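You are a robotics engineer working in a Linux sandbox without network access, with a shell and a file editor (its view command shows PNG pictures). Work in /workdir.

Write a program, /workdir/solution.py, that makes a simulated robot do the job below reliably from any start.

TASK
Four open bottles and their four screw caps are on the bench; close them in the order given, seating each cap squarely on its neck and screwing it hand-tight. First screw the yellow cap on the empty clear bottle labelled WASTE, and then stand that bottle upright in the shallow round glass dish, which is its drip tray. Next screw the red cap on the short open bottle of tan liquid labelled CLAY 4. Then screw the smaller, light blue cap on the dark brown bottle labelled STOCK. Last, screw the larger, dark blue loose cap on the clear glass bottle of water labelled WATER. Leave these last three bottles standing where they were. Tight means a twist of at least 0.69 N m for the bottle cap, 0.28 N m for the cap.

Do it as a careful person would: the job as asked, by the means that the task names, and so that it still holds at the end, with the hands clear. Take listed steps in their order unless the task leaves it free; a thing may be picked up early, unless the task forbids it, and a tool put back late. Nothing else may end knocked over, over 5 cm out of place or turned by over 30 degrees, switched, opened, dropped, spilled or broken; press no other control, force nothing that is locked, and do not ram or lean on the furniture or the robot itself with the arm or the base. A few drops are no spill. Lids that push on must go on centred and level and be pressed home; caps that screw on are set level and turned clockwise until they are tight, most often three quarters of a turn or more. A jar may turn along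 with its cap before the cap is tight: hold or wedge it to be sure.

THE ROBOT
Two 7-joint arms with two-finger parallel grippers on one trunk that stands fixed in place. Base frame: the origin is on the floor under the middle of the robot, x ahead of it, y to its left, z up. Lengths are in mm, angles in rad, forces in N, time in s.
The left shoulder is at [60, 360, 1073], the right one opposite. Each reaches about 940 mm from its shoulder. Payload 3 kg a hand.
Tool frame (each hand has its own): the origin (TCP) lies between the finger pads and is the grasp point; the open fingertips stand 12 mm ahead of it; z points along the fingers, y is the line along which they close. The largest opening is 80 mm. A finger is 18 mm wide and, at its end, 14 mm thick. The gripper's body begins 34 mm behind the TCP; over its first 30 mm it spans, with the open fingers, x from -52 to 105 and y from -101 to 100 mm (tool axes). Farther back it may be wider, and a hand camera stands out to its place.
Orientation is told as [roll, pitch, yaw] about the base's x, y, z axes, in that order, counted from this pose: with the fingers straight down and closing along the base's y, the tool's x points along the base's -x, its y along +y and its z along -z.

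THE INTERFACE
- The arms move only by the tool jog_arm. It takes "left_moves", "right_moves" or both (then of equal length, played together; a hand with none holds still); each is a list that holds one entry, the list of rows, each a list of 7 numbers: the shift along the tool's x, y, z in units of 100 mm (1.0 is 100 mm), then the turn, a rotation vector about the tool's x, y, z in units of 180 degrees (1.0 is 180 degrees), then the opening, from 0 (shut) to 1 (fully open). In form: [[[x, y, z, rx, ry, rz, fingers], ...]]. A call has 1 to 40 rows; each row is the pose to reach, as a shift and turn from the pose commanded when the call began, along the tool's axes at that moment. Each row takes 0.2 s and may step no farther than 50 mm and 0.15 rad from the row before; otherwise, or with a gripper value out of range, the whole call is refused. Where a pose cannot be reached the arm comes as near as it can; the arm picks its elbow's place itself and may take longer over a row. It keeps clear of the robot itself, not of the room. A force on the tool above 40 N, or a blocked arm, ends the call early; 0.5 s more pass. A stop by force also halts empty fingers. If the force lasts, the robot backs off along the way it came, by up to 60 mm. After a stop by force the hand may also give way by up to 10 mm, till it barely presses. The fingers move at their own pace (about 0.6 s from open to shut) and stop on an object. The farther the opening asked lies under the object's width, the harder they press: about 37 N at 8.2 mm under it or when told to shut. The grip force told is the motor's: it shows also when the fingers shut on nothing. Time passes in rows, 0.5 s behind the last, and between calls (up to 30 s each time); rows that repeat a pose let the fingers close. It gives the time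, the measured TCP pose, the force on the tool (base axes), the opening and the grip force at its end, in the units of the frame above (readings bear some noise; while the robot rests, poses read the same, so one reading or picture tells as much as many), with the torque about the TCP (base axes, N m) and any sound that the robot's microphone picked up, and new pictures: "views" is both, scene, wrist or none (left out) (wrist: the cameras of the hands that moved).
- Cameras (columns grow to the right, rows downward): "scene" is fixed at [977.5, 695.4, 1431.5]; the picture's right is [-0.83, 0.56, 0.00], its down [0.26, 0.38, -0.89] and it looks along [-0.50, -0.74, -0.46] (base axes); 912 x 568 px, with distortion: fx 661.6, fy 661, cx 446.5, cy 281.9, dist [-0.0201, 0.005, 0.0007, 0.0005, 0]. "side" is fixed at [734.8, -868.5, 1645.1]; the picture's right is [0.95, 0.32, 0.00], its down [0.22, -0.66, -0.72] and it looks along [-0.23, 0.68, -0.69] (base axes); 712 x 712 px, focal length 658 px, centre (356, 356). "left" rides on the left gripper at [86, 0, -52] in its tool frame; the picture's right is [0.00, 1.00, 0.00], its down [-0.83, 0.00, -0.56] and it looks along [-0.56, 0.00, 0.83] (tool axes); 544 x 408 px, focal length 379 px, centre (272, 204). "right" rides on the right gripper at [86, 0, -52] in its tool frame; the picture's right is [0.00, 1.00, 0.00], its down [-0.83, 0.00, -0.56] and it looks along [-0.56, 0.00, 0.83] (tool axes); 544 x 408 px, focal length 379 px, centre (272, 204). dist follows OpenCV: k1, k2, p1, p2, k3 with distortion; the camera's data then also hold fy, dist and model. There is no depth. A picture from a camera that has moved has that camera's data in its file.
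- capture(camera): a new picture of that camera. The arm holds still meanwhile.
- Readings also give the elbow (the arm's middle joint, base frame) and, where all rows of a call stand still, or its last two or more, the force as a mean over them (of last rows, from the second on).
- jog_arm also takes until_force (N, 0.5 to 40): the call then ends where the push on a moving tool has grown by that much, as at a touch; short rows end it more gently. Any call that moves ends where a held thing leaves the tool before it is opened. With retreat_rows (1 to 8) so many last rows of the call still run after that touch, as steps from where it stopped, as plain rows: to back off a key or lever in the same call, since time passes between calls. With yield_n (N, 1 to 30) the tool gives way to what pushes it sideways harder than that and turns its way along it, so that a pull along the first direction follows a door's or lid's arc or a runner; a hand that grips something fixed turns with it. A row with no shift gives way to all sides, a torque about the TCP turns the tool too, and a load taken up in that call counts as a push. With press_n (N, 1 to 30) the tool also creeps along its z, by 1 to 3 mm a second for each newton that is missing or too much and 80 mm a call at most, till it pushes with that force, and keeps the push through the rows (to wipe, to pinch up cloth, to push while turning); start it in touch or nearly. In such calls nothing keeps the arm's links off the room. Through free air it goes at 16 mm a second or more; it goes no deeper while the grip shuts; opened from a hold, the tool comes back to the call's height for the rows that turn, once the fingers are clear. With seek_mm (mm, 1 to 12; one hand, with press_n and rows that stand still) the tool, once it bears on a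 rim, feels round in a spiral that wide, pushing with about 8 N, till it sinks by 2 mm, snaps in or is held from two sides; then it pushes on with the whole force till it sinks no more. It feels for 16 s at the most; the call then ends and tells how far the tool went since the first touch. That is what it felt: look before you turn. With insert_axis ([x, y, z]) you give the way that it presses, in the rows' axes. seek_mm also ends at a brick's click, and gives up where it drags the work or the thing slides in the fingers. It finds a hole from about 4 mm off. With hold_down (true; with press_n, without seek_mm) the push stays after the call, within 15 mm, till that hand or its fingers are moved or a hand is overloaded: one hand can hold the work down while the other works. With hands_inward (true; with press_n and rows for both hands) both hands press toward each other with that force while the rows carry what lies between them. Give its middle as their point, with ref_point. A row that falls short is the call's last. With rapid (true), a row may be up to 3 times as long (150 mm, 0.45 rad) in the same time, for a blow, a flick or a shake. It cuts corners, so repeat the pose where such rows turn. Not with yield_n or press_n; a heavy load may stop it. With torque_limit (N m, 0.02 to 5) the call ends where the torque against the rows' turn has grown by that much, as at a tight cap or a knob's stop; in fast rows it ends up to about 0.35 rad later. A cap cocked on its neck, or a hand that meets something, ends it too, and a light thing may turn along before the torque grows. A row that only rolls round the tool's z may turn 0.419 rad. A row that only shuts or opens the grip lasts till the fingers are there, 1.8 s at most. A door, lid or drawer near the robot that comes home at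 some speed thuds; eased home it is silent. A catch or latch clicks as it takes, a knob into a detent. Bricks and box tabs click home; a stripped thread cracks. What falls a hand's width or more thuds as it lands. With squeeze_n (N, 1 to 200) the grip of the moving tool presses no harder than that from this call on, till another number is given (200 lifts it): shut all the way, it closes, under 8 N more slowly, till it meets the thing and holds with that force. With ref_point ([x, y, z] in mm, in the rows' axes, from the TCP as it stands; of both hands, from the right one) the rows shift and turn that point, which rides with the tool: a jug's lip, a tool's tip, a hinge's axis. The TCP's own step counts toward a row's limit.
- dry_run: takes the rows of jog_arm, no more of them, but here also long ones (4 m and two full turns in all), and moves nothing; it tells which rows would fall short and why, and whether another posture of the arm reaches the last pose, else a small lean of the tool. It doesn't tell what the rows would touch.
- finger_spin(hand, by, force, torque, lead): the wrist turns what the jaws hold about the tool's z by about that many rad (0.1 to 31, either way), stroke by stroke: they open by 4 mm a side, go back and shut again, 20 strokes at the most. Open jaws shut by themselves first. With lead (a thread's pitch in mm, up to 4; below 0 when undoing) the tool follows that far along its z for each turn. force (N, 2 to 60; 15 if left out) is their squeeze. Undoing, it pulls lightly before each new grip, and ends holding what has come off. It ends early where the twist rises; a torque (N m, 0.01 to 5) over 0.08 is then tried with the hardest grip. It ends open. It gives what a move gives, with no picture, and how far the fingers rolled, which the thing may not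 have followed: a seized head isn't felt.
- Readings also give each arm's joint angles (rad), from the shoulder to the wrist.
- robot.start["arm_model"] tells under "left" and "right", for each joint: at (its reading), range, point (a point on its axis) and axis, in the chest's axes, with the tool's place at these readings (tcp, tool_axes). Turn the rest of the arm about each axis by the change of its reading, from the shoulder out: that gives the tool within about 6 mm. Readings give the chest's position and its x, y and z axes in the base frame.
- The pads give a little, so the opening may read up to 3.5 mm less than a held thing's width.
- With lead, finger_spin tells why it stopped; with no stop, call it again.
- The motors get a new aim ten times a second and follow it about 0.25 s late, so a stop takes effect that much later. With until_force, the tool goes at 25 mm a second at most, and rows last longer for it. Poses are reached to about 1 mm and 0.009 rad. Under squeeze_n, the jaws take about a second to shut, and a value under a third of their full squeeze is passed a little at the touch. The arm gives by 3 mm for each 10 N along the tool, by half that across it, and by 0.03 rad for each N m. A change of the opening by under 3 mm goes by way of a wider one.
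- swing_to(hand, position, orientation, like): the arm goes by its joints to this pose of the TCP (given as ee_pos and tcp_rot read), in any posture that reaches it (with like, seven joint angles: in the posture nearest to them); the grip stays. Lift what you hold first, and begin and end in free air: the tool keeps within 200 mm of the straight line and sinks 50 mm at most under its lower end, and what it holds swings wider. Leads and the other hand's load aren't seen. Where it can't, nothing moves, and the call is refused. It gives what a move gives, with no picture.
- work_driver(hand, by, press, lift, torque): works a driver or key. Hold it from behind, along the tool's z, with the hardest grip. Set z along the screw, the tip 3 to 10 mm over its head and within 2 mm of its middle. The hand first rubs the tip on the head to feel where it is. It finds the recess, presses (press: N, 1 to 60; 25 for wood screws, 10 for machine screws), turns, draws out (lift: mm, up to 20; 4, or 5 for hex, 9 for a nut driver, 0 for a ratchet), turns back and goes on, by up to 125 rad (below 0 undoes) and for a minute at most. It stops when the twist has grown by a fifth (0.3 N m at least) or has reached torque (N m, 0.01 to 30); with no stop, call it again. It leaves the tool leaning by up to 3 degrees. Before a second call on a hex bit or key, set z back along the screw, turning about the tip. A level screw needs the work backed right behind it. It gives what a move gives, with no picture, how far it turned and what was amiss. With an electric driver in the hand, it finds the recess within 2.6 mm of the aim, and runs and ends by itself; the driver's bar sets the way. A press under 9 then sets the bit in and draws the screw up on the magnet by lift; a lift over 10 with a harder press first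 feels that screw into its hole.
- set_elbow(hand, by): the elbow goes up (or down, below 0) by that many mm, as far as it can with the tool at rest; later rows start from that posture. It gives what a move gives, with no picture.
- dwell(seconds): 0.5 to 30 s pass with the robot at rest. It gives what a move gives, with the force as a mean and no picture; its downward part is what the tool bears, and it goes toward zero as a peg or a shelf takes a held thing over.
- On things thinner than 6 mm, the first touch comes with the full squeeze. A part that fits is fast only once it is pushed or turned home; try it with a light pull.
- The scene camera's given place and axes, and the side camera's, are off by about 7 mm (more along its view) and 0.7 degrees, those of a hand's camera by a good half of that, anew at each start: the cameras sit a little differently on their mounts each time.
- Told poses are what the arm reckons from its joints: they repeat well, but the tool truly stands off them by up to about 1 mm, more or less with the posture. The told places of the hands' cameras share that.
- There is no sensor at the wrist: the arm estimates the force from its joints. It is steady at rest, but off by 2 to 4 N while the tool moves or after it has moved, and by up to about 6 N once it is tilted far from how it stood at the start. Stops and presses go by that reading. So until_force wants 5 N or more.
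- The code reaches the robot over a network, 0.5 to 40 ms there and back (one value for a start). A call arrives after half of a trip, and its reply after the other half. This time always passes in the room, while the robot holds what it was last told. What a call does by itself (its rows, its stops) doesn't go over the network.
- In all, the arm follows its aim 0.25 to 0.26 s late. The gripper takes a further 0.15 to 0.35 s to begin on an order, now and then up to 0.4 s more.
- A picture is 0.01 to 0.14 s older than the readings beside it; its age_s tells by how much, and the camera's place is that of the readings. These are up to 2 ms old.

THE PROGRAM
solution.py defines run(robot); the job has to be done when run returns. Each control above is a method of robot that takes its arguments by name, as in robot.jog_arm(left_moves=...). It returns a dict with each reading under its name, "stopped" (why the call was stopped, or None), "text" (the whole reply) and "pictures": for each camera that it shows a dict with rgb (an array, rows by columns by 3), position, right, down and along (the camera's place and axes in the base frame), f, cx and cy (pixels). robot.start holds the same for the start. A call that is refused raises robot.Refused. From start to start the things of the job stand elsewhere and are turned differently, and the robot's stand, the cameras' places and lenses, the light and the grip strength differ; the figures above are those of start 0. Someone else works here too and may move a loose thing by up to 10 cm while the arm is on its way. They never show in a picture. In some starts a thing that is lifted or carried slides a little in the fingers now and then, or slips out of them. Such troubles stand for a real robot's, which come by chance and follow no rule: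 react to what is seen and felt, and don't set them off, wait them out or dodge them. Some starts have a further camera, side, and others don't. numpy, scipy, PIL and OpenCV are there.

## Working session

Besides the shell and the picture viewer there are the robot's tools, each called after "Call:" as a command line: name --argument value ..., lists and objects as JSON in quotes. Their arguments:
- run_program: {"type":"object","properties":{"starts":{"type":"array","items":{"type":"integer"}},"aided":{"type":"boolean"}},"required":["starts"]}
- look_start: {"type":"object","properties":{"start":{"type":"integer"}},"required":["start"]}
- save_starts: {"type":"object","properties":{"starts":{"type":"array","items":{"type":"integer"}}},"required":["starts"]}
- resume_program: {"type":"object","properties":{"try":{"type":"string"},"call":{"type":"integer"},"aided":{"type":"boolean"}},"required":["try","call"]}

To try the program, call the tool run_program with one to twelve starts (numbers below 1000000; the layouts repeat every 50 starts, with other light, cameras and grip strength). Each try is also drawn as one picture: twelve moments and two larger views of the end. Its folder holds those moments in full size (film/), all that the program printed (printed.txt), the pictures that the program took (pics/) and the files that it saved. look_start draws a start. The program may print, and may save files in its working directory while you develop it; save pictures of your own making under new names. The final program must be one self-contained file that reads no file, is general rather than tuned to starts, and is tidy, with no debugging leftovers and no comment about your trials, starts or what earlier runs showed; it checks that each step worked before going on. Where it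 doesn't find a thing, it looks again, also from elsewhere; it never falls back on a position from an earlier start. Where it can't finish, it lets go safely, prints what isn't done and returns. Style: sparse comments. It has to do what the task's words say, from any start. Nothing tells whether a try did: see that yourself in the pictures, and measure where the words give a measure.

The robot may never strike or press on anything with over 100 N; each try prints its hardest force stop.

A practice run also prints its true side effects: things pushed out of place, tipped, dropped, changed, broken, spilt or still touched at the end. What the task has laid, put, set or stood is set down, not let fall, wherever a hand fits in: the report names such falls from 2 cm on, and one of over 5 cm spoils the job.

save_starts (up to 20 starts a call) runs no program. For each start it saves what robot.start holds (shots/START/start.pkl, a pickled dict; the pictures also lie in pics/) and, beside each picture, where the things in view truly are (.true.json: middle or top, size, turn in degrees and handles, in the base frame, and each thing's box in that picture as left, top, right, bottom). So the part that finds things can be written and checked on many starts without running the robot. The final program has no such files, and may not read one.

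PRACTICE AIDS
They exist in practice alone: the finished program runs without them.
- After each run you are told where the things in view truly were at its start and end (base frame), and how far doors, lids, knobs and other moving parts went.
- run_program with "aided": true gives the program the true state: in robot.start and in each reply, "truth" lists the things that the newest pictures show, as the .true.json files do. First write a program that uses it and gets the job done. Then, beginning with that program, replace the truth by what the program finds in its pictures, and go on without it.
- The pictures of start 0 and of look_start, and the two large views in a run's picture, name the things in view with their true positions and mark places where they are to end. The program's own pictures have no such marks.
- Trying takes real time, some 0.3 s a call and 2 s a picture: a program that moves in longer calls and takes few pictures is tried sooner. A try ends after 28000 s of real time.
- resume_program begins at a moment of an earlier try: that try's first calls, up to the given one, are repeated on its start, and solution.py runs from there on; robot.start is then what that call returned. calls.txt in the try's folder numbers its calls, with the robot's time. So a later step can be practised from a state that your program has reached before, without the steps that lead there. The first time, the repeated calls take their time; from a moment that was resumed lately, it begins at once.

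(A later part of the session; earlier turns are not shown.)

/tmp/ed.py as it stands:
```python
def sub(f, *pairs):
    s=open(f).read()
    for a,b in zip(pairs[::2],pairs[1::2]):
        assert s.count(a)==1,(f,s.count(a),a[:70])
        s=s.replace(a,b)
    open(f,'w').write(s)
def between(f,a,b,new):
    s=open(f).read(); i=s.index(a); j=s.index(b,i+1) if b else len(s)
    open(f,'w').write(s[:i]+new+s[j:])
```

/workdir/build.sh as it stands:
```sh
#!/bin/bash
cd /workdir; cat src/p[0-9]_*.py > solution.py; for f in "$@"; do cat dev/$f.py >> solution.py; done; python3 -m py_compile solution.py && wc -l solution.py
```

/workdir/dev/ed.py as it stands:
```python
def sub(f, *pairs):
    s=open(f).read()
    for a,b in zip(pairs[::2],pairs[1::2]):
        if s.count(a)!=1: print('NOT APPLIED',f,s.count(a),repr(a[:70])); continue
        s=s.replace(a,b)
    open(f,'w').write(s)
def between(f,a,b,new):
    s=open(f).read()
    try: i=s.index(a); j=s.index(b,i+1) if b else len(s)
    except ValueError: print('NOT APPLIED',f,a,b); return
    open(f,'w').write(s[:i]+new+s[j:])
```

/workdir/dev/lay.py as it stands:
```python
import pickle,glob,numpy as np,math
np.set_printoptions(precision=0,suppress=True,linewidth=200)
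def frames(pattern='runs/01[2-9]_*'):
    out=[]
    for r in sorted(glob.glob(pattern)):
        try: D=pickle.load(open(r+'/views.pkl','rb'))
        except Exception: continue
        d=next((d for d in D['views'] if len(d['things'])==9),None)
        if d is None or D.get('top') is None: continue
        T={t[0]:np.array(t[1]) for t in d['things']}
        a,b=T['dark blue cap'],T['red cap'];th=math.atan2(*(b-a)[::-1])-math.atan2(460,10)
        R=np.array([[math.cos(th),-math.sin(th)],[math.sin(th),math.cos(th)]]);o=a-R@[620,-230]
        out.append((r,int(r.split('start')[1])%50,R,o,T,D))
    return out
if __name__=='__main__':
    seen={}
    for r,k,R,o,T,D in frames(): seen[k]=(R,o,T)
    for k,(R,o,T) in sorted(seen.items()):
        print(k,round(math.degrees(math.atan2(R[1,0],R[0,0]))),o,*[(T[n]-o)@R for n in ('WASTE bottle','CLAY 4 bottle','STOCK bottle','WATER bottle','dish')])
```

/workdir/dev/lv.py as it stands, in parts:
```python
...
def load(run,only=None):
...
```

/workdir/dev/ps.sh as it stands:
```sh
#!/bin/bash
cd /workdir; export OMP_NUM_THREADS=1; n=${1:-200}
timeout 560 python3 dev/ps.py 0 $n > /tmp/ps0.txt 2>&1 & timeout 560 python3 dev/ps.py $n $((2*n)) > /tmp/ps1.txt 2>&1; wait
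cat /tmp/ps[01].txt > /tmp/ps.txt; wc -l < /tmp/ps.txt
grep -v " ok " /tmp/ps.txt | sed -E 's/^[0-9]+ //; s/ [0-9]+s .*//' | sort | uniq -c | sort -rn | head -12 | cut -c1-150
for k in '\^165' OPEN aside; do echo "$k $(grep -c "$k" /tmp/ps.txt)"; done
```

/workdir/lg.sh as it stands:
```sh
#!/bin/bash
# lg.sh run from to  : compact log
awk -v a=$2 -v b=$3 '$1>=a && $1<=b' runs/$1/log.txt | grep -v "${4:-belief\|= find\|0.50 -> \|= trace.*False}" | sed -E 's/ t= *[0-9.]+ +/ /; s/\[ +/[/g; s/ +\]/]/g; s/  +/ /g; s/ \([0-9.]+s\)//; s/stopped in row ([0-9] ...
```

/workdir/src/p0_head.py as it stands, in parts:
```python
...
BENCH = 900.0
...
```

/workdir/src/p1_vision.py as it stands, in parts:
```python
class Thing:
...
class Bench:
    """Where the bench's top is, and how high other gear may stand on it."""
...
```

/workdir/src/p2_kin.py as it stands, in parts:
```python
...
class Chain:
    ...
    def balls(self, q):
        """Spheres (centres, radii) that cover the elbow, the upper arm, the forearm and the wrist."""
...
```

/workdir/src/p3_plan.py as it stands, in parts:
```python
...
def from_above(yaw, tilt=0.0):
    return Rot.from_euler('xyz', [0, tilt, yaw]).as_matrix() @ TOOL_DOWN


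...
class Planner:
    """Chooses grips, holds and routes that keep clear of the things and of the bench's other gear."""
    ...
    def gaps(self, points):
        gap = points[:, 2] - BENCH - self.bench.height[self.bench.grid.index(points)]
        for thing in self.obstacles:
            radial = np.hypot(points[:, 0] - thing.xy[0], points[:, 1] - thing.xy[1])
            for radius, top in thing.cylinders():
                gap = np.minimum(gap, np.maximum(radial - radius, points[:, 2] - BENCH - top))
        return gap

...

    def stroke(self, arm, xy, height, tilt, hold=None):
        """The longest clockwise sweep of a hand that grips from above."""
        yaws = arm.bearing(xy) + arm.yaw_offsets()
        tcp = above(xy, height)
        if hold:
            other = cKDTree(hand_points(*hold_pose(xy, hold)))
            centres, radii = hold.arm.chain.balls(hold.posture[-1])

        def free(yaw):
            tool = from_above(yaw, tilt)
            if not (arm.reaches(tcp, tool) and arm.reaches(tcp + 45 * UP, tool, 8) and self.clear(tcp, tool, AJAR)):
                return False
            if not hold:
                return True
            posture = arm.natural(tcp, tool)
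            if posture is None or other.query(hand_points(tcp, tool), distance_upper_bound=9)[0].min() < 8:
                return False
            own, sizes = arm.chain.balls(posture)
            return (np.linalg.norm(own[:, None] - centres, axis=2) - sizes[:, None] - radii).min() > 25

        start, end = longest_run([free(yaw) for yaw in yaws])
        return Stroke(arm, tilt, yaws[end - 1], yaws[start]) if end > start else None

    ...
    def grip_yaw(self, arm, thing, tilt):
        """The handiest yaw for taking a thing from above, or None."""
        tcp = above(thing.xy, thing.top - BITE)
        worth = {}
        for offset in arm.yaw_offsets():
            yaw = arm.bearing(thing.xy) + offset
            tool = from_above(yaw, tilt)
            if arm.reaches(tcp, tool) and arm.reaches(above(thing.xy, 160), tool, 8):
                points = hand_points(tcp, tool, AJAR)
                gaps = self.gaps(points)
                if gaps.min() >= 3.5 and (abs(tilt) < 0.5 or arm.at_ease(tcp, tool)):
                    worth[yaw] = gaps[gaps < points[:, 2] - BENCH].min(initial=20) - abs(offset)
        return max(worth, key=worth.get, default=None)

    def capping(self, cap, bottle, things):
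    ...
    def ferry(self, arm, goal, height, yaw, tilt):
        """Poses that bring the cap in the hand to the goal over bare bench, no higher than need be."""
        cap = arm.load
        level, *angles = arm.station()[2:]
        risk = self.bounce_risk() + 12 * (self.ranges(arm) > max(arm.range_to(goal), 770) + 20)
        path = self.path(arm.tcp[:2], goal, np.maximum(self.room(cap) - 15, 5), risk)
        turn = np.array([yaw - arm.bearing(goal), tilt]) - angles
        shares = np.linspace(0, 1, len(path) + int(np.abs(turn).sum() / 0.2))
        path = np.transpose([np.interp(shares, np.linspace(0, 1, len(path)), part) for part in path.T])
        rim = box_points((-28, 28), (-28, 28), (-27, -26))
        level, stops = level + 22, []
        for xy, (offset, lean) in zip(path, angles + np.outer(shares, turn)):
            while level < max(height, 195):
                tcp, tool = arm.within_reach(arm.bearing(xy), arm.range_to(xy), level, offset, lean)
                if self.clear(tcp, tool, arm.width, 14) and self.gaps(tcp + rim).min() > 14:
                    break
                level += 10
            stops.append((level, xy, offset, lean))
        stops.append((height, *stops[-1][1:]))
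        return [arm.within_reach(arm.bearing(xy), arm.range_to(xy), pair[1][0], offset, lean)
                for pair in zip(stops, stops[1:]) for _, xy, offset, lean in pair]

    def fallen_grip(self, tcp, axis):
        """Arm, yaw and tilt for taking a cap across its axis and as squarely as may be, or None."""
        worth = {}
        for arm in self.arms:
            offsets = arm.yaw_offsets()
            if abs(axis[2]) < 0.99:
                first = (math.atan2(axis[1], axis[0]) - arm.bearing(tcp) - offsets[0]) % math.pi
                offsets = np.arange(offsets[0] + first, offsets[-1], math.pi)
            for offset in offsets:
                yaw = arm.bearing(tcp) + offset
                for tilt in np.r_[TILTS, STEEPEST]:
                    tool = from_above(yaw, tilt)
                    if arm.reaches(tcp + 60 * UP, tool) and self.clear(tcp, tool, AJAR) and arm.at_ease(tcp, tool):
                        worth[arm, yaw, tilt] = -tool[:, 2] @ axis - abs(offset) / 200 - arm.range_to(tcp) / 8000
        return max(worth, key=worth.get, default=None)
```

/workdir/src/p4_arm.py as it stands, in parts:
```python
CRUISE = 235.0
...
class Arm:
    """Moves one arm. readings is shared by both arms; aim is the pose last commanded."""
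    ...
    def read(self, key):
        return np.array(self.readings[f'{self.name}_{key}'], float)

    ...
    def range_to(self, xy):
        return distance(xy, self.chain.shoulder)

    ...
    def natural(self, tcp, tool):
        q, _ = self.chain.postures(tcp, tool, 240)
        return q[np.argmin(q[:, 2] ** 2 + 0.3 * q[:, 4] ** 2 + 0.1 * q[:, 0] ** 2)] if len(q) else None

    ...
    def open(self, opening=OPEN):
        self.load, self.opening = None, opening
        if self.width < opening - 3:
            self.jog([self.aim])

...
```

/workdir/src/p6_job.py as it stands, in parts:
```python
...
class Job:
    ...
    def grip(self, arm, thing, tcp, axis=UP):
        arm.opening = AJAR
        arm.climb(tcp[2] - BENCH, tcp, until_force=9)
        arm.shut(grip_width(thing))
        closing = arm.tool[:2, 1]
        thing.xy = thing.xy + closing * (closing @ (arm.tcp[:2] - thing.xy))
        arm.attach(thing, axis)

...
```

Call:
run_program --starts '[451,453,455,458,459,462]' --aided true

```text
start 451: the program ran to its end; ended at 1029 s after 409 calls; force stops 0; side effects: stock bottle/cap was dropped, not set down; waste bottle/cap was dropped, not set down; picture: runs/031_start451/film.png
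truly, at the start (base frame, mm): waste bottle middle [613.0, 88.0, 970.0], turned -85.0 degrees; petri dish middle [638.0, -538.0, 907.0], turned 139.0 degrees; sample bottle middle [799.0, 155.0, 957.0], turned -99.0 degrees; lab bottle middle [686.0, -30.0, 968.0], turned -89.0 degrees; water bottle middle [725.0, -191.0, 970.0], turned 92.0 degrees; medium capillary tube middle [900.0, -279.0, 1072.0]; bottle cap middle [620.0, -230.0, 913.0], turned -90.0 degrees; long capillary tube middle [873.0, -396.0, 1072.0]; green capillary tube middle [884.0, -343.0, 1037.0]; cap middle [620.0, -110.0, 913.0], turned -90.0 degrees; gas manifold middle [872.0, -265.0, 994.0], turned -90.0 degrees; vial head middle [911.0, -296.0, 1000.0], turned -90.0 degrees; bottle cap middle [630.0, 230.0, 915.0], turned -90.0 degrees; vial head middle [919.0, -233.0, 998.0], turned -90.0 degrees; vial head middle [897.0, -357.0, 995.0], turned -90.0 degrees; vial head middle [887.0, -418.0, 995.0], turned -90.0 degrees
truly, at the end (base frame, mm): waste bottle middle [613.0, 87.0, 970.0], turned -86.0 degrees; petri dish middle [638.0, -538.0, 907.0], turned 139.0 degrees; sample bottle middle [798.0, 155.0, 957.0], turned -99.0 degrees; lab bottle middle [686.0, -30.0, 968.0], turned -89.0 degrees; water bottle middle [724.0, -190.0, 970.0], turned 92.0 degrees
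truly, parts that move: centrifuge mains switch turns from -12 (shut) to 12 (open) degrees: -12 at the start, -12 to -12 on the way, -12 at the end; centrifuge stop button slides from 0 (shut) to 3 (open) mm: -0 at the start, -0 to -0 on the way, -0 at the end; centrifuge start button slides from 0 (shut) to 3 (open) mm: -0 at the start, -0 to -0 on the way, -0 at the end; centrifuge lid turns from 0 (shut) to 100 (open) degrees: -0 at the start, -0 to -0 on the way, -0 at the end; top drawer slides from 0 (shut) to 475 (open) mm: 0 at the start, 0 to 0 on the way, 0 at the end
!! 271 seek_fallen the light blue cap is nowhere to be seen
!! 323 seek_fallen the light blue cap is nowhere to be seen
323 light blue cap FAILED
All four bottles are closed.
real 1238 s, cpu 147 s, calls 409, views 112

start 453: the program ran to its end; ended at 853 s after 399 calls; force stops 0; side effects: water bottle was pushed out of place; stock bottle/cap was dropped, not set down; waste bottle/cap was dropped, not set down; picture: runs/031_start453/film.png
truly, at the start (base frame, mm): waste bottle middle [656.0, 136.0, 970.0], turned -172.0 degrees; petri dish middle [613.0, -544.0, 907.0], turned 124.0 degrees; sample bottle middle [749.0, 102.0, 957.0], turned 3.0 degrees; lab bottle middle [707.0, -15.0, 968.0], turned -173.0 degrees; water bottle middle [727.0, -188.0, 970.0], turned 11.0 degrees; bottle cap middle [620.0, -230.0, 913.0], turned -90.0 degrees; cap middle [620.0, -110.0, 913.0], turned -90.0 degrees; medium capillary tube middle [900.0, -280.0, 1072.0]; bottle cap middle [630.0, 230.0, 915.0], turned -90.0 degrees; bottle cap middle [700.0, 310.0, 913.0], turned -90.0 degrees; long capillary tube middle [873.0, -396.0, 1072.0]; green capillary tube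 middle [884.0, -343.0, 1037.0]; gas manifold middle [871.0, -265.0, 994.0], turned -90.0 degrees; vial head middle [919.0, -233.0, 998.0], turned -90.0 degrees; vial head middle [911.0, -297.0, 1000.0], turned -90.0 degrees; vial head middle [897.0, -357.0, 995.0], turned -90.0 degrees
truly, at the end (base frame, mm): waste bottle middle [620.0, 151.0, 970.0], turned -175.0 degrees; petri dish middle [613.0, -544.0, 907.0], turned 124.0 degrees; sample bottle middle [760.0, 230.0, 957.0], turned 10.0 degrees; lab bottle middle [620.0, -32.0, 968.0], turned -180.0 degrees; water bottle middle [640.0, -330.0, 970.0], turned -1.0 degrees
truly, parts that move: centrifuge mains switch turns from -12 (shut) to 12 (open) degrees: -12 at the start, -12 to -12 on the way, -12 at the end; top drawer slides from 0 (shut) to 475 (open) mm: 0 at the start, 0 to 0 on the way, 0 at the end; centrifuge lid turns from 0 (shut) to 100 (open) degrees: -0 at the start, -0 to -0 on the way, -0 at the end
!! 78 carry the CLAY 4 bottle does not stand where it was set down
!! 122 put_on no arm reaches both the red cap and the CLAY 4 bottle
!! 250 lay_aside the red cap slipped out of the fingers
250 red cap FAILED
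!! 378 grip the right hand did not get through
!! 387 grip the right hand did not get through
!! 396 grip the right hand did not get through
396 dark blue cap FAILED
All four bottles are closed.
real 1052 s, cpu 61 s, calls 399, views 116

start 455: the program ran to its end; ended at 763 s after 338 calls; force stops 0; side effects: none; picture: runs/031_start455/film.png
truly, at the start (base frame, mm): waste bottle middle [645.0, 111.0, 970.0], turned -162.0 degrees; petri dish middle [703.0, -551.0, 907.0], turned 53.0 degrees; sample bottle middle [766.0, 97.0, 957.0], turned 8.0 degrees; lab bottle middle [633.0, -24.0, 968.0], turned 110.0 degrees; water bottle middle [660.0, -364.0, 970.0], turned -148.0 degrees; bottle cap middle [630.0, 230.0, 915.0], turned -90.0 degrees; bottle cap middle [700.0, 310.0, 913.0], turned -90.0 degrees; bottle cap middle [620.0, -230.0, 913.0], turned -90.0 degrees; cap middle [620.0, -110.0, 913.0], turned -90.0 degrees; tube cap middle [939.0, 270.0, 966.0], turned -90.0 degrees; tube cap middle [939.0, 310.0, 966.0], turned -90.0 degrees; sample tube middle [939.0, 270.0, 936.0], turned -90.0 degrees; green capillary tube middle [884.0, -343.0, 1037.0]; tube cap middle [939.0, 350.0, 966.0], turned -90.0 degrees
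truly, at the end (base frame, mm): waste bottle middle [645.0, 113.0, 970.0], turned -163.0 degrees; petri dish middle [703.0, -551.0, 907.0], turned 53.0 degrees; sample bottle middle [766.0, 95.0, 957.0], turned 4.0 degrees; lab bottle middle [701.0, 31.0, 968.0], turned 113.0 degrees; water bottle middle [660.0, -364.0, 970.0], turned -148.0 degrees
truly, parts that move: centrifuge mains switch turns from -12 (shut) to 12 (open) degrees: -12 at the start, -12 to -12 on the way, -12 at the end; top drawer slides from 0 (shut) to 475 (open) mm: 0 at the start, 0 to 0 on the way, 0 at the end
!! 204 hover the light blue cap slipped out of the fingers
All four bottles are closed.
real 854 s, cpu 56 s, calls 338, views 90

start 458: the program ran to its end; ended at 894 s after 389 calls; force stops 0; side effects: water bottle/cap was dropped, not set down; waste bottle/cap was dropped, not set down; picture: runs/031_start458/film.png
truly, at the start (base frame, mm): waste bottle middle [590.0, 120.0, 970.0], turned -8.0 degrees; petri dish middle [616.0, -516.0, 907.0], turned 105.0 degrees; sample bottle middle [720.0, 200.0, 957.0], turned -90.0 degrees; lab bottle middle [720.0, 86.0, 968.0], turned 72.0 degrees; water bottle middle [718.0, -22.0, 970.0], turned 101.0 degrees; medium capillary tube middle [850.0, -230.0, 1072.0]; green capillary tube middle [834.0, -293.0, 1037.0]; bottle cap middle [570.0, -180.0, 913.0], turned -90.0 degrees; gas manifold middle [821.0, -215.0, 994.0], turned -90.0 degrees; vial head middle [861.0, -247.0, 1000.0], turned -90.0 degrees; vial head middle [869.0, -183.0, 998.0], turned -90.0 degrees; cap middle [570.0, -60.0, 913.0], turned -90.0 degrees; vial head middle [847.0, -307.0, 995.0], turned -90.0 degrees; bottle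 cap middle [580.0, 280.0, 915.0], turned -90.0 degrees; vial head middle [836.0, -368.0, 995.0], turned -90.0 degrees; glass vial middle [859.0, -246.0, 958.0], turned -90.0 degrees
truly, at the end (base frame, mm): waste bottle middle [639.0, 149.0, 970.0], turned -5.0 degrees; petri dish middle [616.0, -516.0, 907.0], turned 105.0 degrees; sample bottle middle [720.0, 202.0, 957.0], turned -90.0 degrees; lab bottle middle [721.0, 86.0, 968.0], turned 71.0 degrees; water bottle middle [718.0, -22.0, 970.0], turned 101.0 degrees
truly, parts that move: centrifuge mains switch turns from -12 (shut) to 12 (open) degrees: -12 at the start, -12 to -12 on the way, -12 at the end; top drawer slides from 0 (shut) to 475 (open) mm: 0 at the start, 0 to 0 on the way, 0 at the end; pressure knob turns from 0 (shut) to 270 (open) degrees: 135 at the start, 135 to 135 on the way, 135 at the end
!! 113 lay_aside the yellow cap slipped out of the fingers
!! 360 grip the left hand did not get through
!! 386 grip the left hand did not get through
386 dark blue cap FAILED
All four bottles are closed.
real 1093 s, cpu 122 s, calls 389, views 115

start 459: the program ran to its end; ended at 1064 s after 447 calls; force stops 0; side effects: stock bottle/cap on the floor; bottle red/cap was dropped, not set down; stock bottle/cap was dropped, not set down; waste bottle/cap was dropped, not set down; picture: runs/031_start459/film.png
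truly, at the start (base frame, mm): waste bottle middle [654.0, -19.0, 970.0], turned 142.0 degrees; petri dish middle [674.0, -568.0, 907.0], turned -172.0 degrees; sample bottle middle [643.0, 153.0, 957.0], turned -4.0 degrees; lab bottle middle [707.0, -134.0, 968.0], turned 157.0 degrees; water bottle middle [650.0, -321.0, 970.0], turned 150.0 degrees; bottle cap middle [570.0, -230.0, 913.0], turned -90.0 degrees; cap middle [570.0, -110.0, 913.0], turned -90.0 degrees; bottle cap middle [580.0, 230.0, 915.0], turned -90.0 degrees; bottle cap middle [650.0, 310.0, 913.0], turned -90.0 degrees; medium capillary tube middle [850.0, -280.0, 1072.0]; long capillary tube middle [823.0, -396.0, 1072.0]; green capillary tube middle [834.0, -343.0, 1037.0]; gas manifold middle [821.0, -265.0, 994.0], turned -90.0 degrees; vial head middle [861.0, -297.0, 1000.0], turned -90.0 degrees; vial head middle [869.0, -233.0, 998.0], turned -90.0 degrees; vial head middle [847.0, -357.0, 995.0], turned -90.0 degrees
truly, at the end (base frame, mm): waste bottle middle [560.0, -31.0, 970.0], turned 132.0 degrees; petri dish middle [674.0, -568.0, 907.0], turned -172.0 degrees; sample bottle middle [642.0, 152.0, 957.0], turned -4.0 degrees; lab bottle middle [660.0, -230.0, 968.0], turned 150.0 degrees; water bottle middle [649.0, -320.0, 970.0], turned 150.0 degrees; bottle cap middle [642.0, 152.0, 1004.0], turned -79.0 degrees; centrifuge mains switch middle [746.0, 535.0, 941.0], turned to -12.0 degrees (shut -12.0, open 12.0)
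truly, parts that move: centrifuge mains switch turns from -12 (shut) to 12 (open) degrees: -12 at the start, -12 to -12 on the way, -12 at the end; centrifuge stop button slides from 0 (shut) to 3 (open) mm: -0 at the start, -0 to -0 on the way, -0 at the end; centrifuge start button slides from 0 (shut) to 3 (open) mm: -0 at the start, -0 to -0 on the way, -0 at the end; centrifuge lid turns from 0 (shut) to 100 (open) degrees: -0 at the start, -0 to -0 on the way, -0 at the end; top drawer slides from 0 (shut) to 475 (open) mm: 0 at the start, 0 to 0 on the way, 0 at the end
!! 318 seek_fallen the light blue cap is nowhere to be seen
!! 369 seek_fallen the light blue cap is nowhere to be seen
369 light blue cap FAILED
All four bottles are closed.
real 1223 s, cpu 127 s, calls 447, views 128

start 462: the program ran to its end; ended at 605 s after 273 calls; force stops 0; side effects: none; picture: runs/031_start462/film.png
truly, at the start (base frame, mm): waste bottle middle [662.0, -27.0, 970.0], turned 10.0 degrees; petri dish middle [640.0, -486.0, 907.0], turned 157.0 degrees; sample bottle middle [584.0, 157.0, 957.0], turned 107.0 degrees; lab bottle middle [726.0, 79.0, 968.0], turned 17.0 degrees; water bottle middle [699.0, -190.0, 970.0], turned -56.0 degrees; bottle cap middle [580.0, 280.0, 915.0], turned -90.0 degrees; bottle cap middle [570.0, -180.0, 913.0], turned -90.0 degrees; long capillary tube middle [823.0, -346.0, 1072.0]; cap middle [570.0, -60.0, 913.0], turned -90.0 degrees; medium capillary tube middle [850.0, -230.0, 1072.0]; green capillary tube middle [834.0, -293.0, 1037.0]; bottle cap middle [650.0, 360.0, 913.0], turned -90.0 degrees; gas manifold middle [821.0, -215.0, 994.0], turned -90.0 degrees; vial head middle [847.0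, -307.0, 995.0], turned -90.0 degrees; vial head middle [861.0, -247.0, 1000.0], turned -90.0 degrees; vial head middle [836.0, -368.0, 995.0], turned -90.0 degrees
truly, at the end (base frame, mm): waste bottle middle [661.0, -27.0, 970.0], turned 6.0 degrees; petri dish middle [640.0, -486.0, 907.0], turned 157.0 degrees; sample bottle middle [587.0, 157.0, 957.0], turned 106.0 degrees; lab bottle middle [725.0, 80.0, 968.0], turned 15.0 degrees; water bottle middle [701.0, -192.0, 970.0], turned -61.0 degrees
truly, parts that move: centrifuge mains switch turns from -12 (shut) to 12 (open) degrees: -12 at the start, -12 to -12 on the way, -12 at the end; top drawer slides from 0 (shut) to 475 (open) mm: 0 at the start, 0 to 0 on the way, 0 at the end; centrifuge stop button slides from 0 (shut) to 3 (open) mm: -0 at the start, -0 to -0 on the way, -0 at the end; centrifuge start button slides from 0 (shut) to 3 (open) mm: -0 at the start, -0 to -0 on the way, -0 at the end
!! 232 hover the dark blue cap slipped out of the fingers
All four bottles are closed.
real 642 s, cpu 43 s, calls 273, views 70
```

```bash
cd /workdir && f() { W=190 ./lg.sh 031_start$1 $2 $3 | grep -v "overlook\|view p\|let_go\|recover" | sed -E 's/ M=\[[^]]*\]//; s/ q3=[-0-9.]+//'; echo; }; f 458 108 113; f 458 358 360; f 453 376 378; f 453 245 250; grep -h "= seek_fallen\|TROUBLE\|>> make_room\|>> turn_over" runs/031_start453/log.txt | awk '$1<260' | sed -E 's/ t= *[0-9.]+ +/ /; s/  +/ /g; s/@.*->//' | cut -c1-120
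```

```text
108 r 1 p=[559.2 -11.7 1292.5] r=[90.1 -0.2 -0.1] F=[0.4 -2.5 5.1] w=56.0 g=33.7
109 l 1 p=[559.8 0.4 1288.5] r=[-13.5 89.6 76.5] F=[1. -9.5 0.3] w=80.0 g=0.0
110 l 5 p=[559.8 109.8 1289.9] r=[-96.7 89.8 -6.7] F=[0.8 -7.5 0.6] w=80.0 g=0.0
111 swi l 0 p=[428.4 581.4 1290.] r=[0.1 0.2 31.1] F=[0. -1.4 -0.5] w=80.0 g=0.1
112 swi r 0 p=[424.2 -587.8 1289.4] r=[0.1 -0.2 -31.9] F=[0.3 -0.1 0.9] w=56.0 g=34.1
112 >> lay_aside right
112 >> resting_place right yellow cap@[424.33 -588.31]^370.6 -0.00 [636.22 69.7] fn
113 r 33 p=[632.3 -212. 1311.1] r=[-0.3 0.2 -19.8] F=[0. -0.4 0.7] w=0.0 g=24.6 ['heard: thud', 'stopped in row 18 (right hand): the held thing left the tool; the 
113 !! TROUBLE lay_aside Trouble('the yellow cap slipped out of the fingers')

358 l 21 p=[870.7 126.9 1134.9] r=[-0.1 -24.9 -25.7] F=[0.5 -3.6 0.7] w=72.0 g=0.0
359 l 2 p=[890.6 120.5 1104.8] r=[0. -27.8 -16.1] F=[-1.5 -2. -2.5] w=72.0 g=0.0
359 >> grip left dark blue cap@[897.67 119.03]^-0.0 [897.67 119.03 919.] [0. -0. 1.]
360 l 5 uf9 p=[899.6 116.5 964.7] r=[-0.5 -29.5 -15.7] F=[0.2 -3.3 -2.3] w=72.0 g=0.1 ['the left forearm leant on something, up to 46 N', 'hardest press of base, t
360 !! TROUBLE grip Trouble('the left hand did not get through')

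376 r 1 p=[616.6 -234.8 1084.9] r=[0. -0.3 -37.7] F=[-0.1 2. -1.6] w=72.0 g=0.0
377 = confirm dark blue cap@[616.59 -235.52]^0.0 view377 -> True dark blue cap@[617.17 -235.09]^0.0
377 >> grip right dark blue cap@[617.17 -235.09]^0.0 [617.17 -235.09 919.]
378 r 4 uf9 p=[618. -234.5 966.5] r=[0.2 -0.3 -37.7] F=[0.3 0.8 0.6] w=72.0 g=0.1 ['TOUCH 4]
378 !! TROUBLE grip Trouble('the right hand did not get through')

245 l 20 p=[717.1 93.5 1134.6] r=[0. 9.2 -30.2] F=[-0.1 -0.9 0.3] w=72.0 g=0.0
246 l 10 p=[763.4 76.7 1104.5] r=[0.2 0.1 45.6] F=[1.4 -0.1 -0.4] w=72.0 g=0.0
246 >> grip left red cap@[762.02 62.09]^26.9 [772.87 73.16 926.86] [0.7 0.71 0.]
247 l 4 uf9 p=[772.5 72.6 926.7] r=[0.2 0.1 45.5] F=[1.3 -1. 0.4] w=72.0 g=0.0
248 l 1 p=[772.5 72.6 926.7] r=[0.2 0.1 45.5] F=[0.8 -0.7 0.1] w=55.6 g=29.6
249 l 7 p=[769.4 74.3 1083.9] r=[0.3 0.1 45.5] F=[1.1 0.8 -0.8] w=55.6 g=29.8
249 >> lay_aside left
249 >> resting_place left red cap@[759. 63.71]^184.1 -0.58 [772.87 73.16] fn
250 l 6 p=[779.7 69.7 1084.6] r=[0.2 -32.9 37.9] F=[1.6 0. -0.5] w=0.0 g=23.6 ['heard: thud', 'stopped in row 6 (left hand): the held thing left the tool; the comm
250 !! TROUBLE lay_aside Trouble('the red cap slipped out of the fingers')
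250 >> withdraw 

 62 = seek_fallen yellow cap ([841.98 151.5 913. ], [ 0. -0. 1.]) 
 62 >> make_room yellow cap@[841.98 151.5 ]^-0.0
 78 !! TROUBLE carry Trouble('the CLAY 4 bottle does not stand where it was set down')
122 !! TROUBLE put_on Trouble('no arm reaches both the red cap and the CLAY 4 bottle')
157 = seek_fallen red cap ([772.74 73.03 927.04], [0.7 0.71 0. ]) 
157 >> make_room red cap@[761.91 61.95]^27.0
189 = seek_fallen red cap ([772.74 72.94 926.94], [ 0.7 0.71 -0. ]) 
189 >> make_room red cap@[761.89 61.87]^26.9
217 = seek_fallen red cap ([772.74 73.17 926.85], [0.7 0.72 0. ]) 
217 >> make_room red cap@[761.91 62.08]^26.9
244 = seek_fallen red cap ([772.87 73.16 926.86], [0.7 0.71 0. ]) 
250 !! TROUBLE lay_aside Trouble('the red cap slipped out of the fingers')
```

```bash
cd /workdir && grep -n -A14 "def balls" src/p2_kin.py; grep -h "WATER bottle" runs/031_start453/log.txt | grep ">> carry\|= route\|= trace.*True\|TROUBLE\|confirm.*False" | sed -E 's/ t= *[0-9.]+ +/ /; s/  +/ /g' | cut -c1-170; grep -h "TRUE water" runs/031_start453/log.txt | sed -E 's/ t= *[0-9.]+ +/ /; s/  +/ /g' | cut -c1-120; echo;  grep -h "CLAY 4 bottle" runs/030_start420/log.txt | grep ">> carry\|= trace.*True\|TROUBLE\|confirm.*False" | sed -E 's/ t= *[0-9.]+ +/ /; s/  +/ /g' | cut -c1-170; grep -h "TRUE sample" runs/030_start420/log.txt | sed -E 's/ t= *[0-9.]+ +/ /; s/  +/ /g' | cut -c1-120; grep -l "leant" runs/*/log.txt
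```

```text
77:    def balls(self, q):
78-        """Spheres (centres, radii) that cover the elbow, the upper arm, the forearm and the wrist."""
79-        tcp, tool, points, axes = self.forward(q)
80-        elbow, wrist = points[3], points[4]
81-        start = wrist - dot(wrist - elbow, axes[4]) * axes[4]
82-        centres = [elbow, (elbow + self.shoulder) / 2, *np.linspace(start, wrist, 5)[1:],
83-                   wrist + 70 * axes[5], wrist - 70 * axes[5], tcp - 215 * tool[:, 2], tcp - 150 * tool[:, 2]]
84-        return np.array(centres), np.array([95, 75, 75, 75, 75, 60, 55, 55, 58, 50])
283 = route WATER bottle@[ 727.1 -188.65]^0.0 [ 640. -330.] (left, right) -> Route(right tilt 0 off -0 lift 17.0 [ 727.1 -188.65]->[ 640. -330.] n15) 
283 >> carry WATER bottle@[ 727.1 -188.65]^0.0 Route(right tilt 0 off -0 lift 17.0 [ 727.1 -188.65]->[ 640. -330.] n15)
 3 TRUE water bottle (727.0, -188.0, 970.0) 11.0 0 [900.0, 1040.0]
290 TRUE water bottle (727.0, -188.0, 987.0) 11.0 0 [917.0, 1057.0]
293 TRUE water bottle (640.0, -330.0, 987.0) -1.0 0 [917.0, 1057.0]
298 TRUE water bottle (640.0, -330.0, 970.0) -1.0 0 [900.0, 1040.0]

 65 >> carry CLAY 4 bottle@[753.61 138.19]^0.0 Route(left tilt 0 off 0 lift 17.0 [753.61 138.19]->[720. 250.] n12)
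 3 TRUE sample bottle (753.0, 137.0, 957.0) 58.0 0 [900.0, 1014.0]
 72 TRUE sample bottle (753.0, 139.0, 973.0) 58.0 0 [916.0, 1030.0]
 75 TRUE sample bottle (727.0, 247.0, 958.0) 61.0 2 [899.0, 1017.0]
 81 TRUE sample bottle (728.0, 246.0, 957.0) 62.0 0 [900.0, 1014.0]
297 TRUE sample bottle (728.0, 247.0, 957.0) 59.0 0 [900.0, 1014.0]
runs/030_start419/log.txt
runs/031_start458/log.txt
```

```bash
cd /workdir && OMP_NUM_THREADS=1 python3 dev/lv.py 3 031_start453:78,377,m
```

```text
(no output)
```

View /workdir/v/m.png

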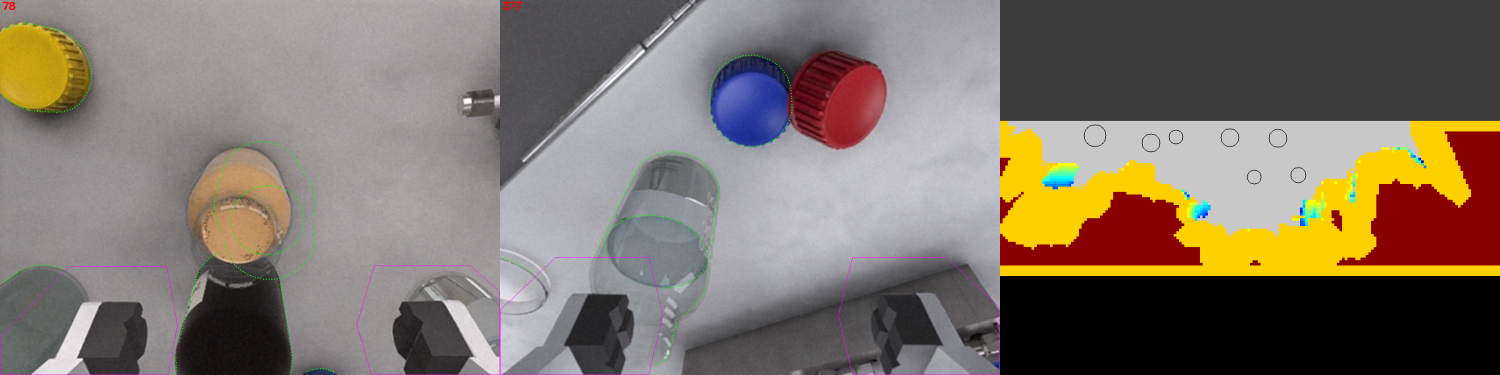

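```bash
cd /workdir && grep -h -B3 "leant" runs/030_start419/log.txt | sed -E 's/ t= *[0-9.]+ +/ /; s/  +/ /g' | cut -c1-330; cat > /tmp/e.py <<'E'
exec(open('dev/ed.py').read())
sub('src/p3_plan.py','''    def stroke(self, arm, xy, height, tilt, hold=None):''','''    def forearm_clear(self, arm, tcp, tool):
        posture = arm.natural(tcp, tool)
        if posture is None:
            return False
        centres, radii = arm.chain.balls(posture)
        return (self.gaps(centres) - radii)[:-2].min() > 8

    def stroke(self, arm, xy, height, tilt, hold=None):''',
'''                    worth[yaw] = gaps[gaps < points[:, 2] - BENCH].min(initial=20) - abs(offset)
        return max(worth, key=worth.get, default=None)''','''                    worth[yaw] = gaps[gaps < points[:, 2] - BENCH].min(initial=20) - abs(offset)
        ranked = sorted(worth, key=worth.get, reverse=True)
        return next((yaw for yaw in ranked if self.forearm_clear(arm, tcp, from_above(yaw, tilt))), None)''',
''' - arm.range_to(tcp) / 8000
        return max(worth, key=worth.get, default=None)''',''' - arm.range_to(tcp) / 8000
        ranked = sorted(worth, key=worth.get, reverse=True)
        return next((grip for grip in ranked if self.forearm_clear(grip[0], tcp, from_above(*grip[1:]))), None)''',
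'level, stops = level + 22, []','level, stops = min(level + 22, CRUISE), []')
E
python3 /tmp/e.py; cat > dev/f5.py <<'E'
import sys; __name__='m'
exec(open('dev/lv.py').read())
class R: start=pickle.load(open(sorted(glob.glob('shots/*/start.pkl'))[0],'rb'))
arms={n:Arm(R,n,dict(R.start)) for n in('left','right')}
D=pickle.load(open('runs/031_start458/views.pkl','rb')); d=[d for d in D['views'] if d['n']<360][-1]
T=[]
for n,xy,foot,cap,lev in d['things']:
    t=Thing(n,xy);t.foot=foot;t.cap=cap and Thing(cap);t.cap_level=lev
    if n!='dark blue cap': T.append(t)
B=Bench();B.top,B.height=D['top'],D['height'];P=Planner(list(arms.values()),B);P.obstacles=T;a=arms['left']
for z in (1000,980,965,940,919):
    tcp,tool=np.array([898,118,z]),from_above(math.radians(-16),math.radians(-28)); q=a.natural(tcp,tool);c,r=a.chain.balls(q)
    print(z,q,P.gaps(c)-r)
print(c)
E
python3 dev/f5.py; grep -h "^3\(59\|60\) .*jog" runs/031_start458/log.txt | grep -o "q3=[-0-9.]*"
```

```text
181 jog r 10 p=[739.5 -10.4 965.7] r=[ -0.1 44.8 -72.7] F=[-1. -1.1 0.2] M=[-0.09 -0.14 0.03] w=56.0 g=33.0 q3=0.3 (2.8s)
181 >> set_down right
182 jog r 1 {'until_force': 8} p=[739.5 -10.5 941.3] r=[ -0.1 44.8 -72.7] F=[-1.2 -1.2 0.9] M=[-0.19 -0.13 -0.09] w=56.0 g=32.9 q3=0.3 (1.9s)
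183 jog r 14 {'until_force': 6.0} p=[743.5 -10.2 931.4] r=[ 1.9 44.6 -71.3] F=[-2.6 -0.1 0.3] M=[-0.39 -0.31 -0.31] w=56.0 g=32.3 q3=0.3 ['the right wrist leant on something, up to 46 N', 'hardest press of base, trunk or arm so far: 46 N', 'stops so far: 1', 'stopped in row 14 (right hand): the arm was blocked (hand on something
184 jog r 9 {'until_force': 6.0} p=[748.4 -9.6 931.9] r=[ 4. 44.3 -70. ] F=[-0.8 -1.9 -0.2] M=[-0.27 -0.11 -0.22] w=56.0 g=33.3 q3=0.3 ['the right wrist leant on something, up to 47 N', 'hardest press of base, trunk or arm so far: 47 N', 'stops so far: 2', 'stopped in row 9 (right hand): the arm was blocked (hand on something ou
184 >> let_go right
185 jog r 1 p=[748.5 -9.6 931.9] r=[ 4.1 44.3 -69.9] F=[-0.4 -2.5 0.1] M=[-0.26 -0.11 -0.22] w=72.0 g=0.1 q3=0.3 ['the right wrist leant on something, up to 6 N', 'hardest press of base, trunk or arm so far: 47 N', 'stops so far: 2'] (1.5s)
186 jog r 7 p=[ 748.9 -9.7 1083.4] r=[ -0.2 44.3 -73. ] F=[-0.8 -0.6 -0.2] M=[-0.14 0.1 0.02] w=72.0 g=0.1 q3=0.3 ['the right wrist leant on something, up to 5 N', 'hardest press of base, trunk or arm so far: 47 N', 'stops so far: 2'] (2.0s)
1000 [ 0.26  0.97  0.03  0.93 -0.04  0.76  0.02] [181.38 153.93 111.99  81.6   51.2   35.81  56.47  40.25  86.17  47.06]
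980 [ 0.26  0.98  0.03  0.95 -0.04  0.72  0.02] [179.49 151.24 102.19  68.4   34.6   15.81  47.66  20.25  66.77  47.06]
965 [ 0.26  1.    0.03  0.96 -0.04  0.7   0.02] [177.86 148.8   94.19  58.06  21.93   1.41  32.66   5.25  51.77  43.44]
940 [ 0.26  1.03  0.03  0.97 -0.04  0.66  0.02] [169.89 143.95  82.24  40.07   0.44  -2.05   7.66 -19.15  26.77  35.56]
919 [ 0.27  1.06  0.03  0.97 -0.03  0.63  0.02] [160.3  139.15  78.67  24.24 -17.98 -18.89 -13.34 -40.15  18.    35.56]
[[ 364.48  274.7  1155.3 ]
 [ 212.28  317.29 1114.15]
 [ 482.46  241.73 1187.13]
 [ 565.08  217.03 1144.91]
 [ 647.69  192.34 1102.69]
 [ 730.31  167.64 1060.47]
 [ 750.61  234.63 1061.03]
 [ 710.    100.65 1059.92]
 [ 800.98  145.83 1108.83]
 [ 830.31  137.42 1051.44]]
q3=0.3
q3=0.3
```

```bash
cd /workdir && ./build.sh dbg && grep -n "ferry\|\.top" dev/ps.py | head -5; bash dev/ps.sh 170
```

```text
1998 solution.py
9:    job=Job(robot);S=job.scene;B=S.bench;B.top,B.height=D['top'].copy(),D['height'].copy()
28:    for a in job.arms: a.look=nop;a.travel=a.go=job.planner.ferry=nop;a.level_tilt=lambda a=a:a.tilt;a.climb=lambda h,xy=None,a=a,**k:a.load and setattr(a.load,'xy',xy)
340
\^165 3
OPEN 3
aside 2
```

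```bash
cd /workdir && ls && wc -l src/* && cat build.sh && ./build.sh && python3 dev/lint.py; wc solution.py
```

```text
__pycache__
build.sh
dev
lg.sh
mont.py
pics
runs
shots
solution.py
src
start0
summ.py
v
   63 src/p0_head.py
  483 src/p1_vision.py
   84 src/p2_kin.py
  342 src/p3_plan.py
  244 src/p4_arm.py
  217 src/p5_scene.py
  484 src/p6_job.py
 1917 total
#!/bin/bash
cd /workdir; cat src/p[0-9]_*.py > solution.py; for f in "$@"; do cat dev/$f.py >> solution.py; done; python3 -m py_compile solution.py && wc -l solution.py
1917 solution.py
unused local refine mount
unused local refine mount
 1917 10626 92658 solution.pyTraceback (most recent call last):
  File "/workdir/dev/lint.py", line 17, in <module>
    if words[x.id]<2: print('unused const',x.id)
             ^^^^
AttributeError: 'Tuple' object has no attribute 'id'
```

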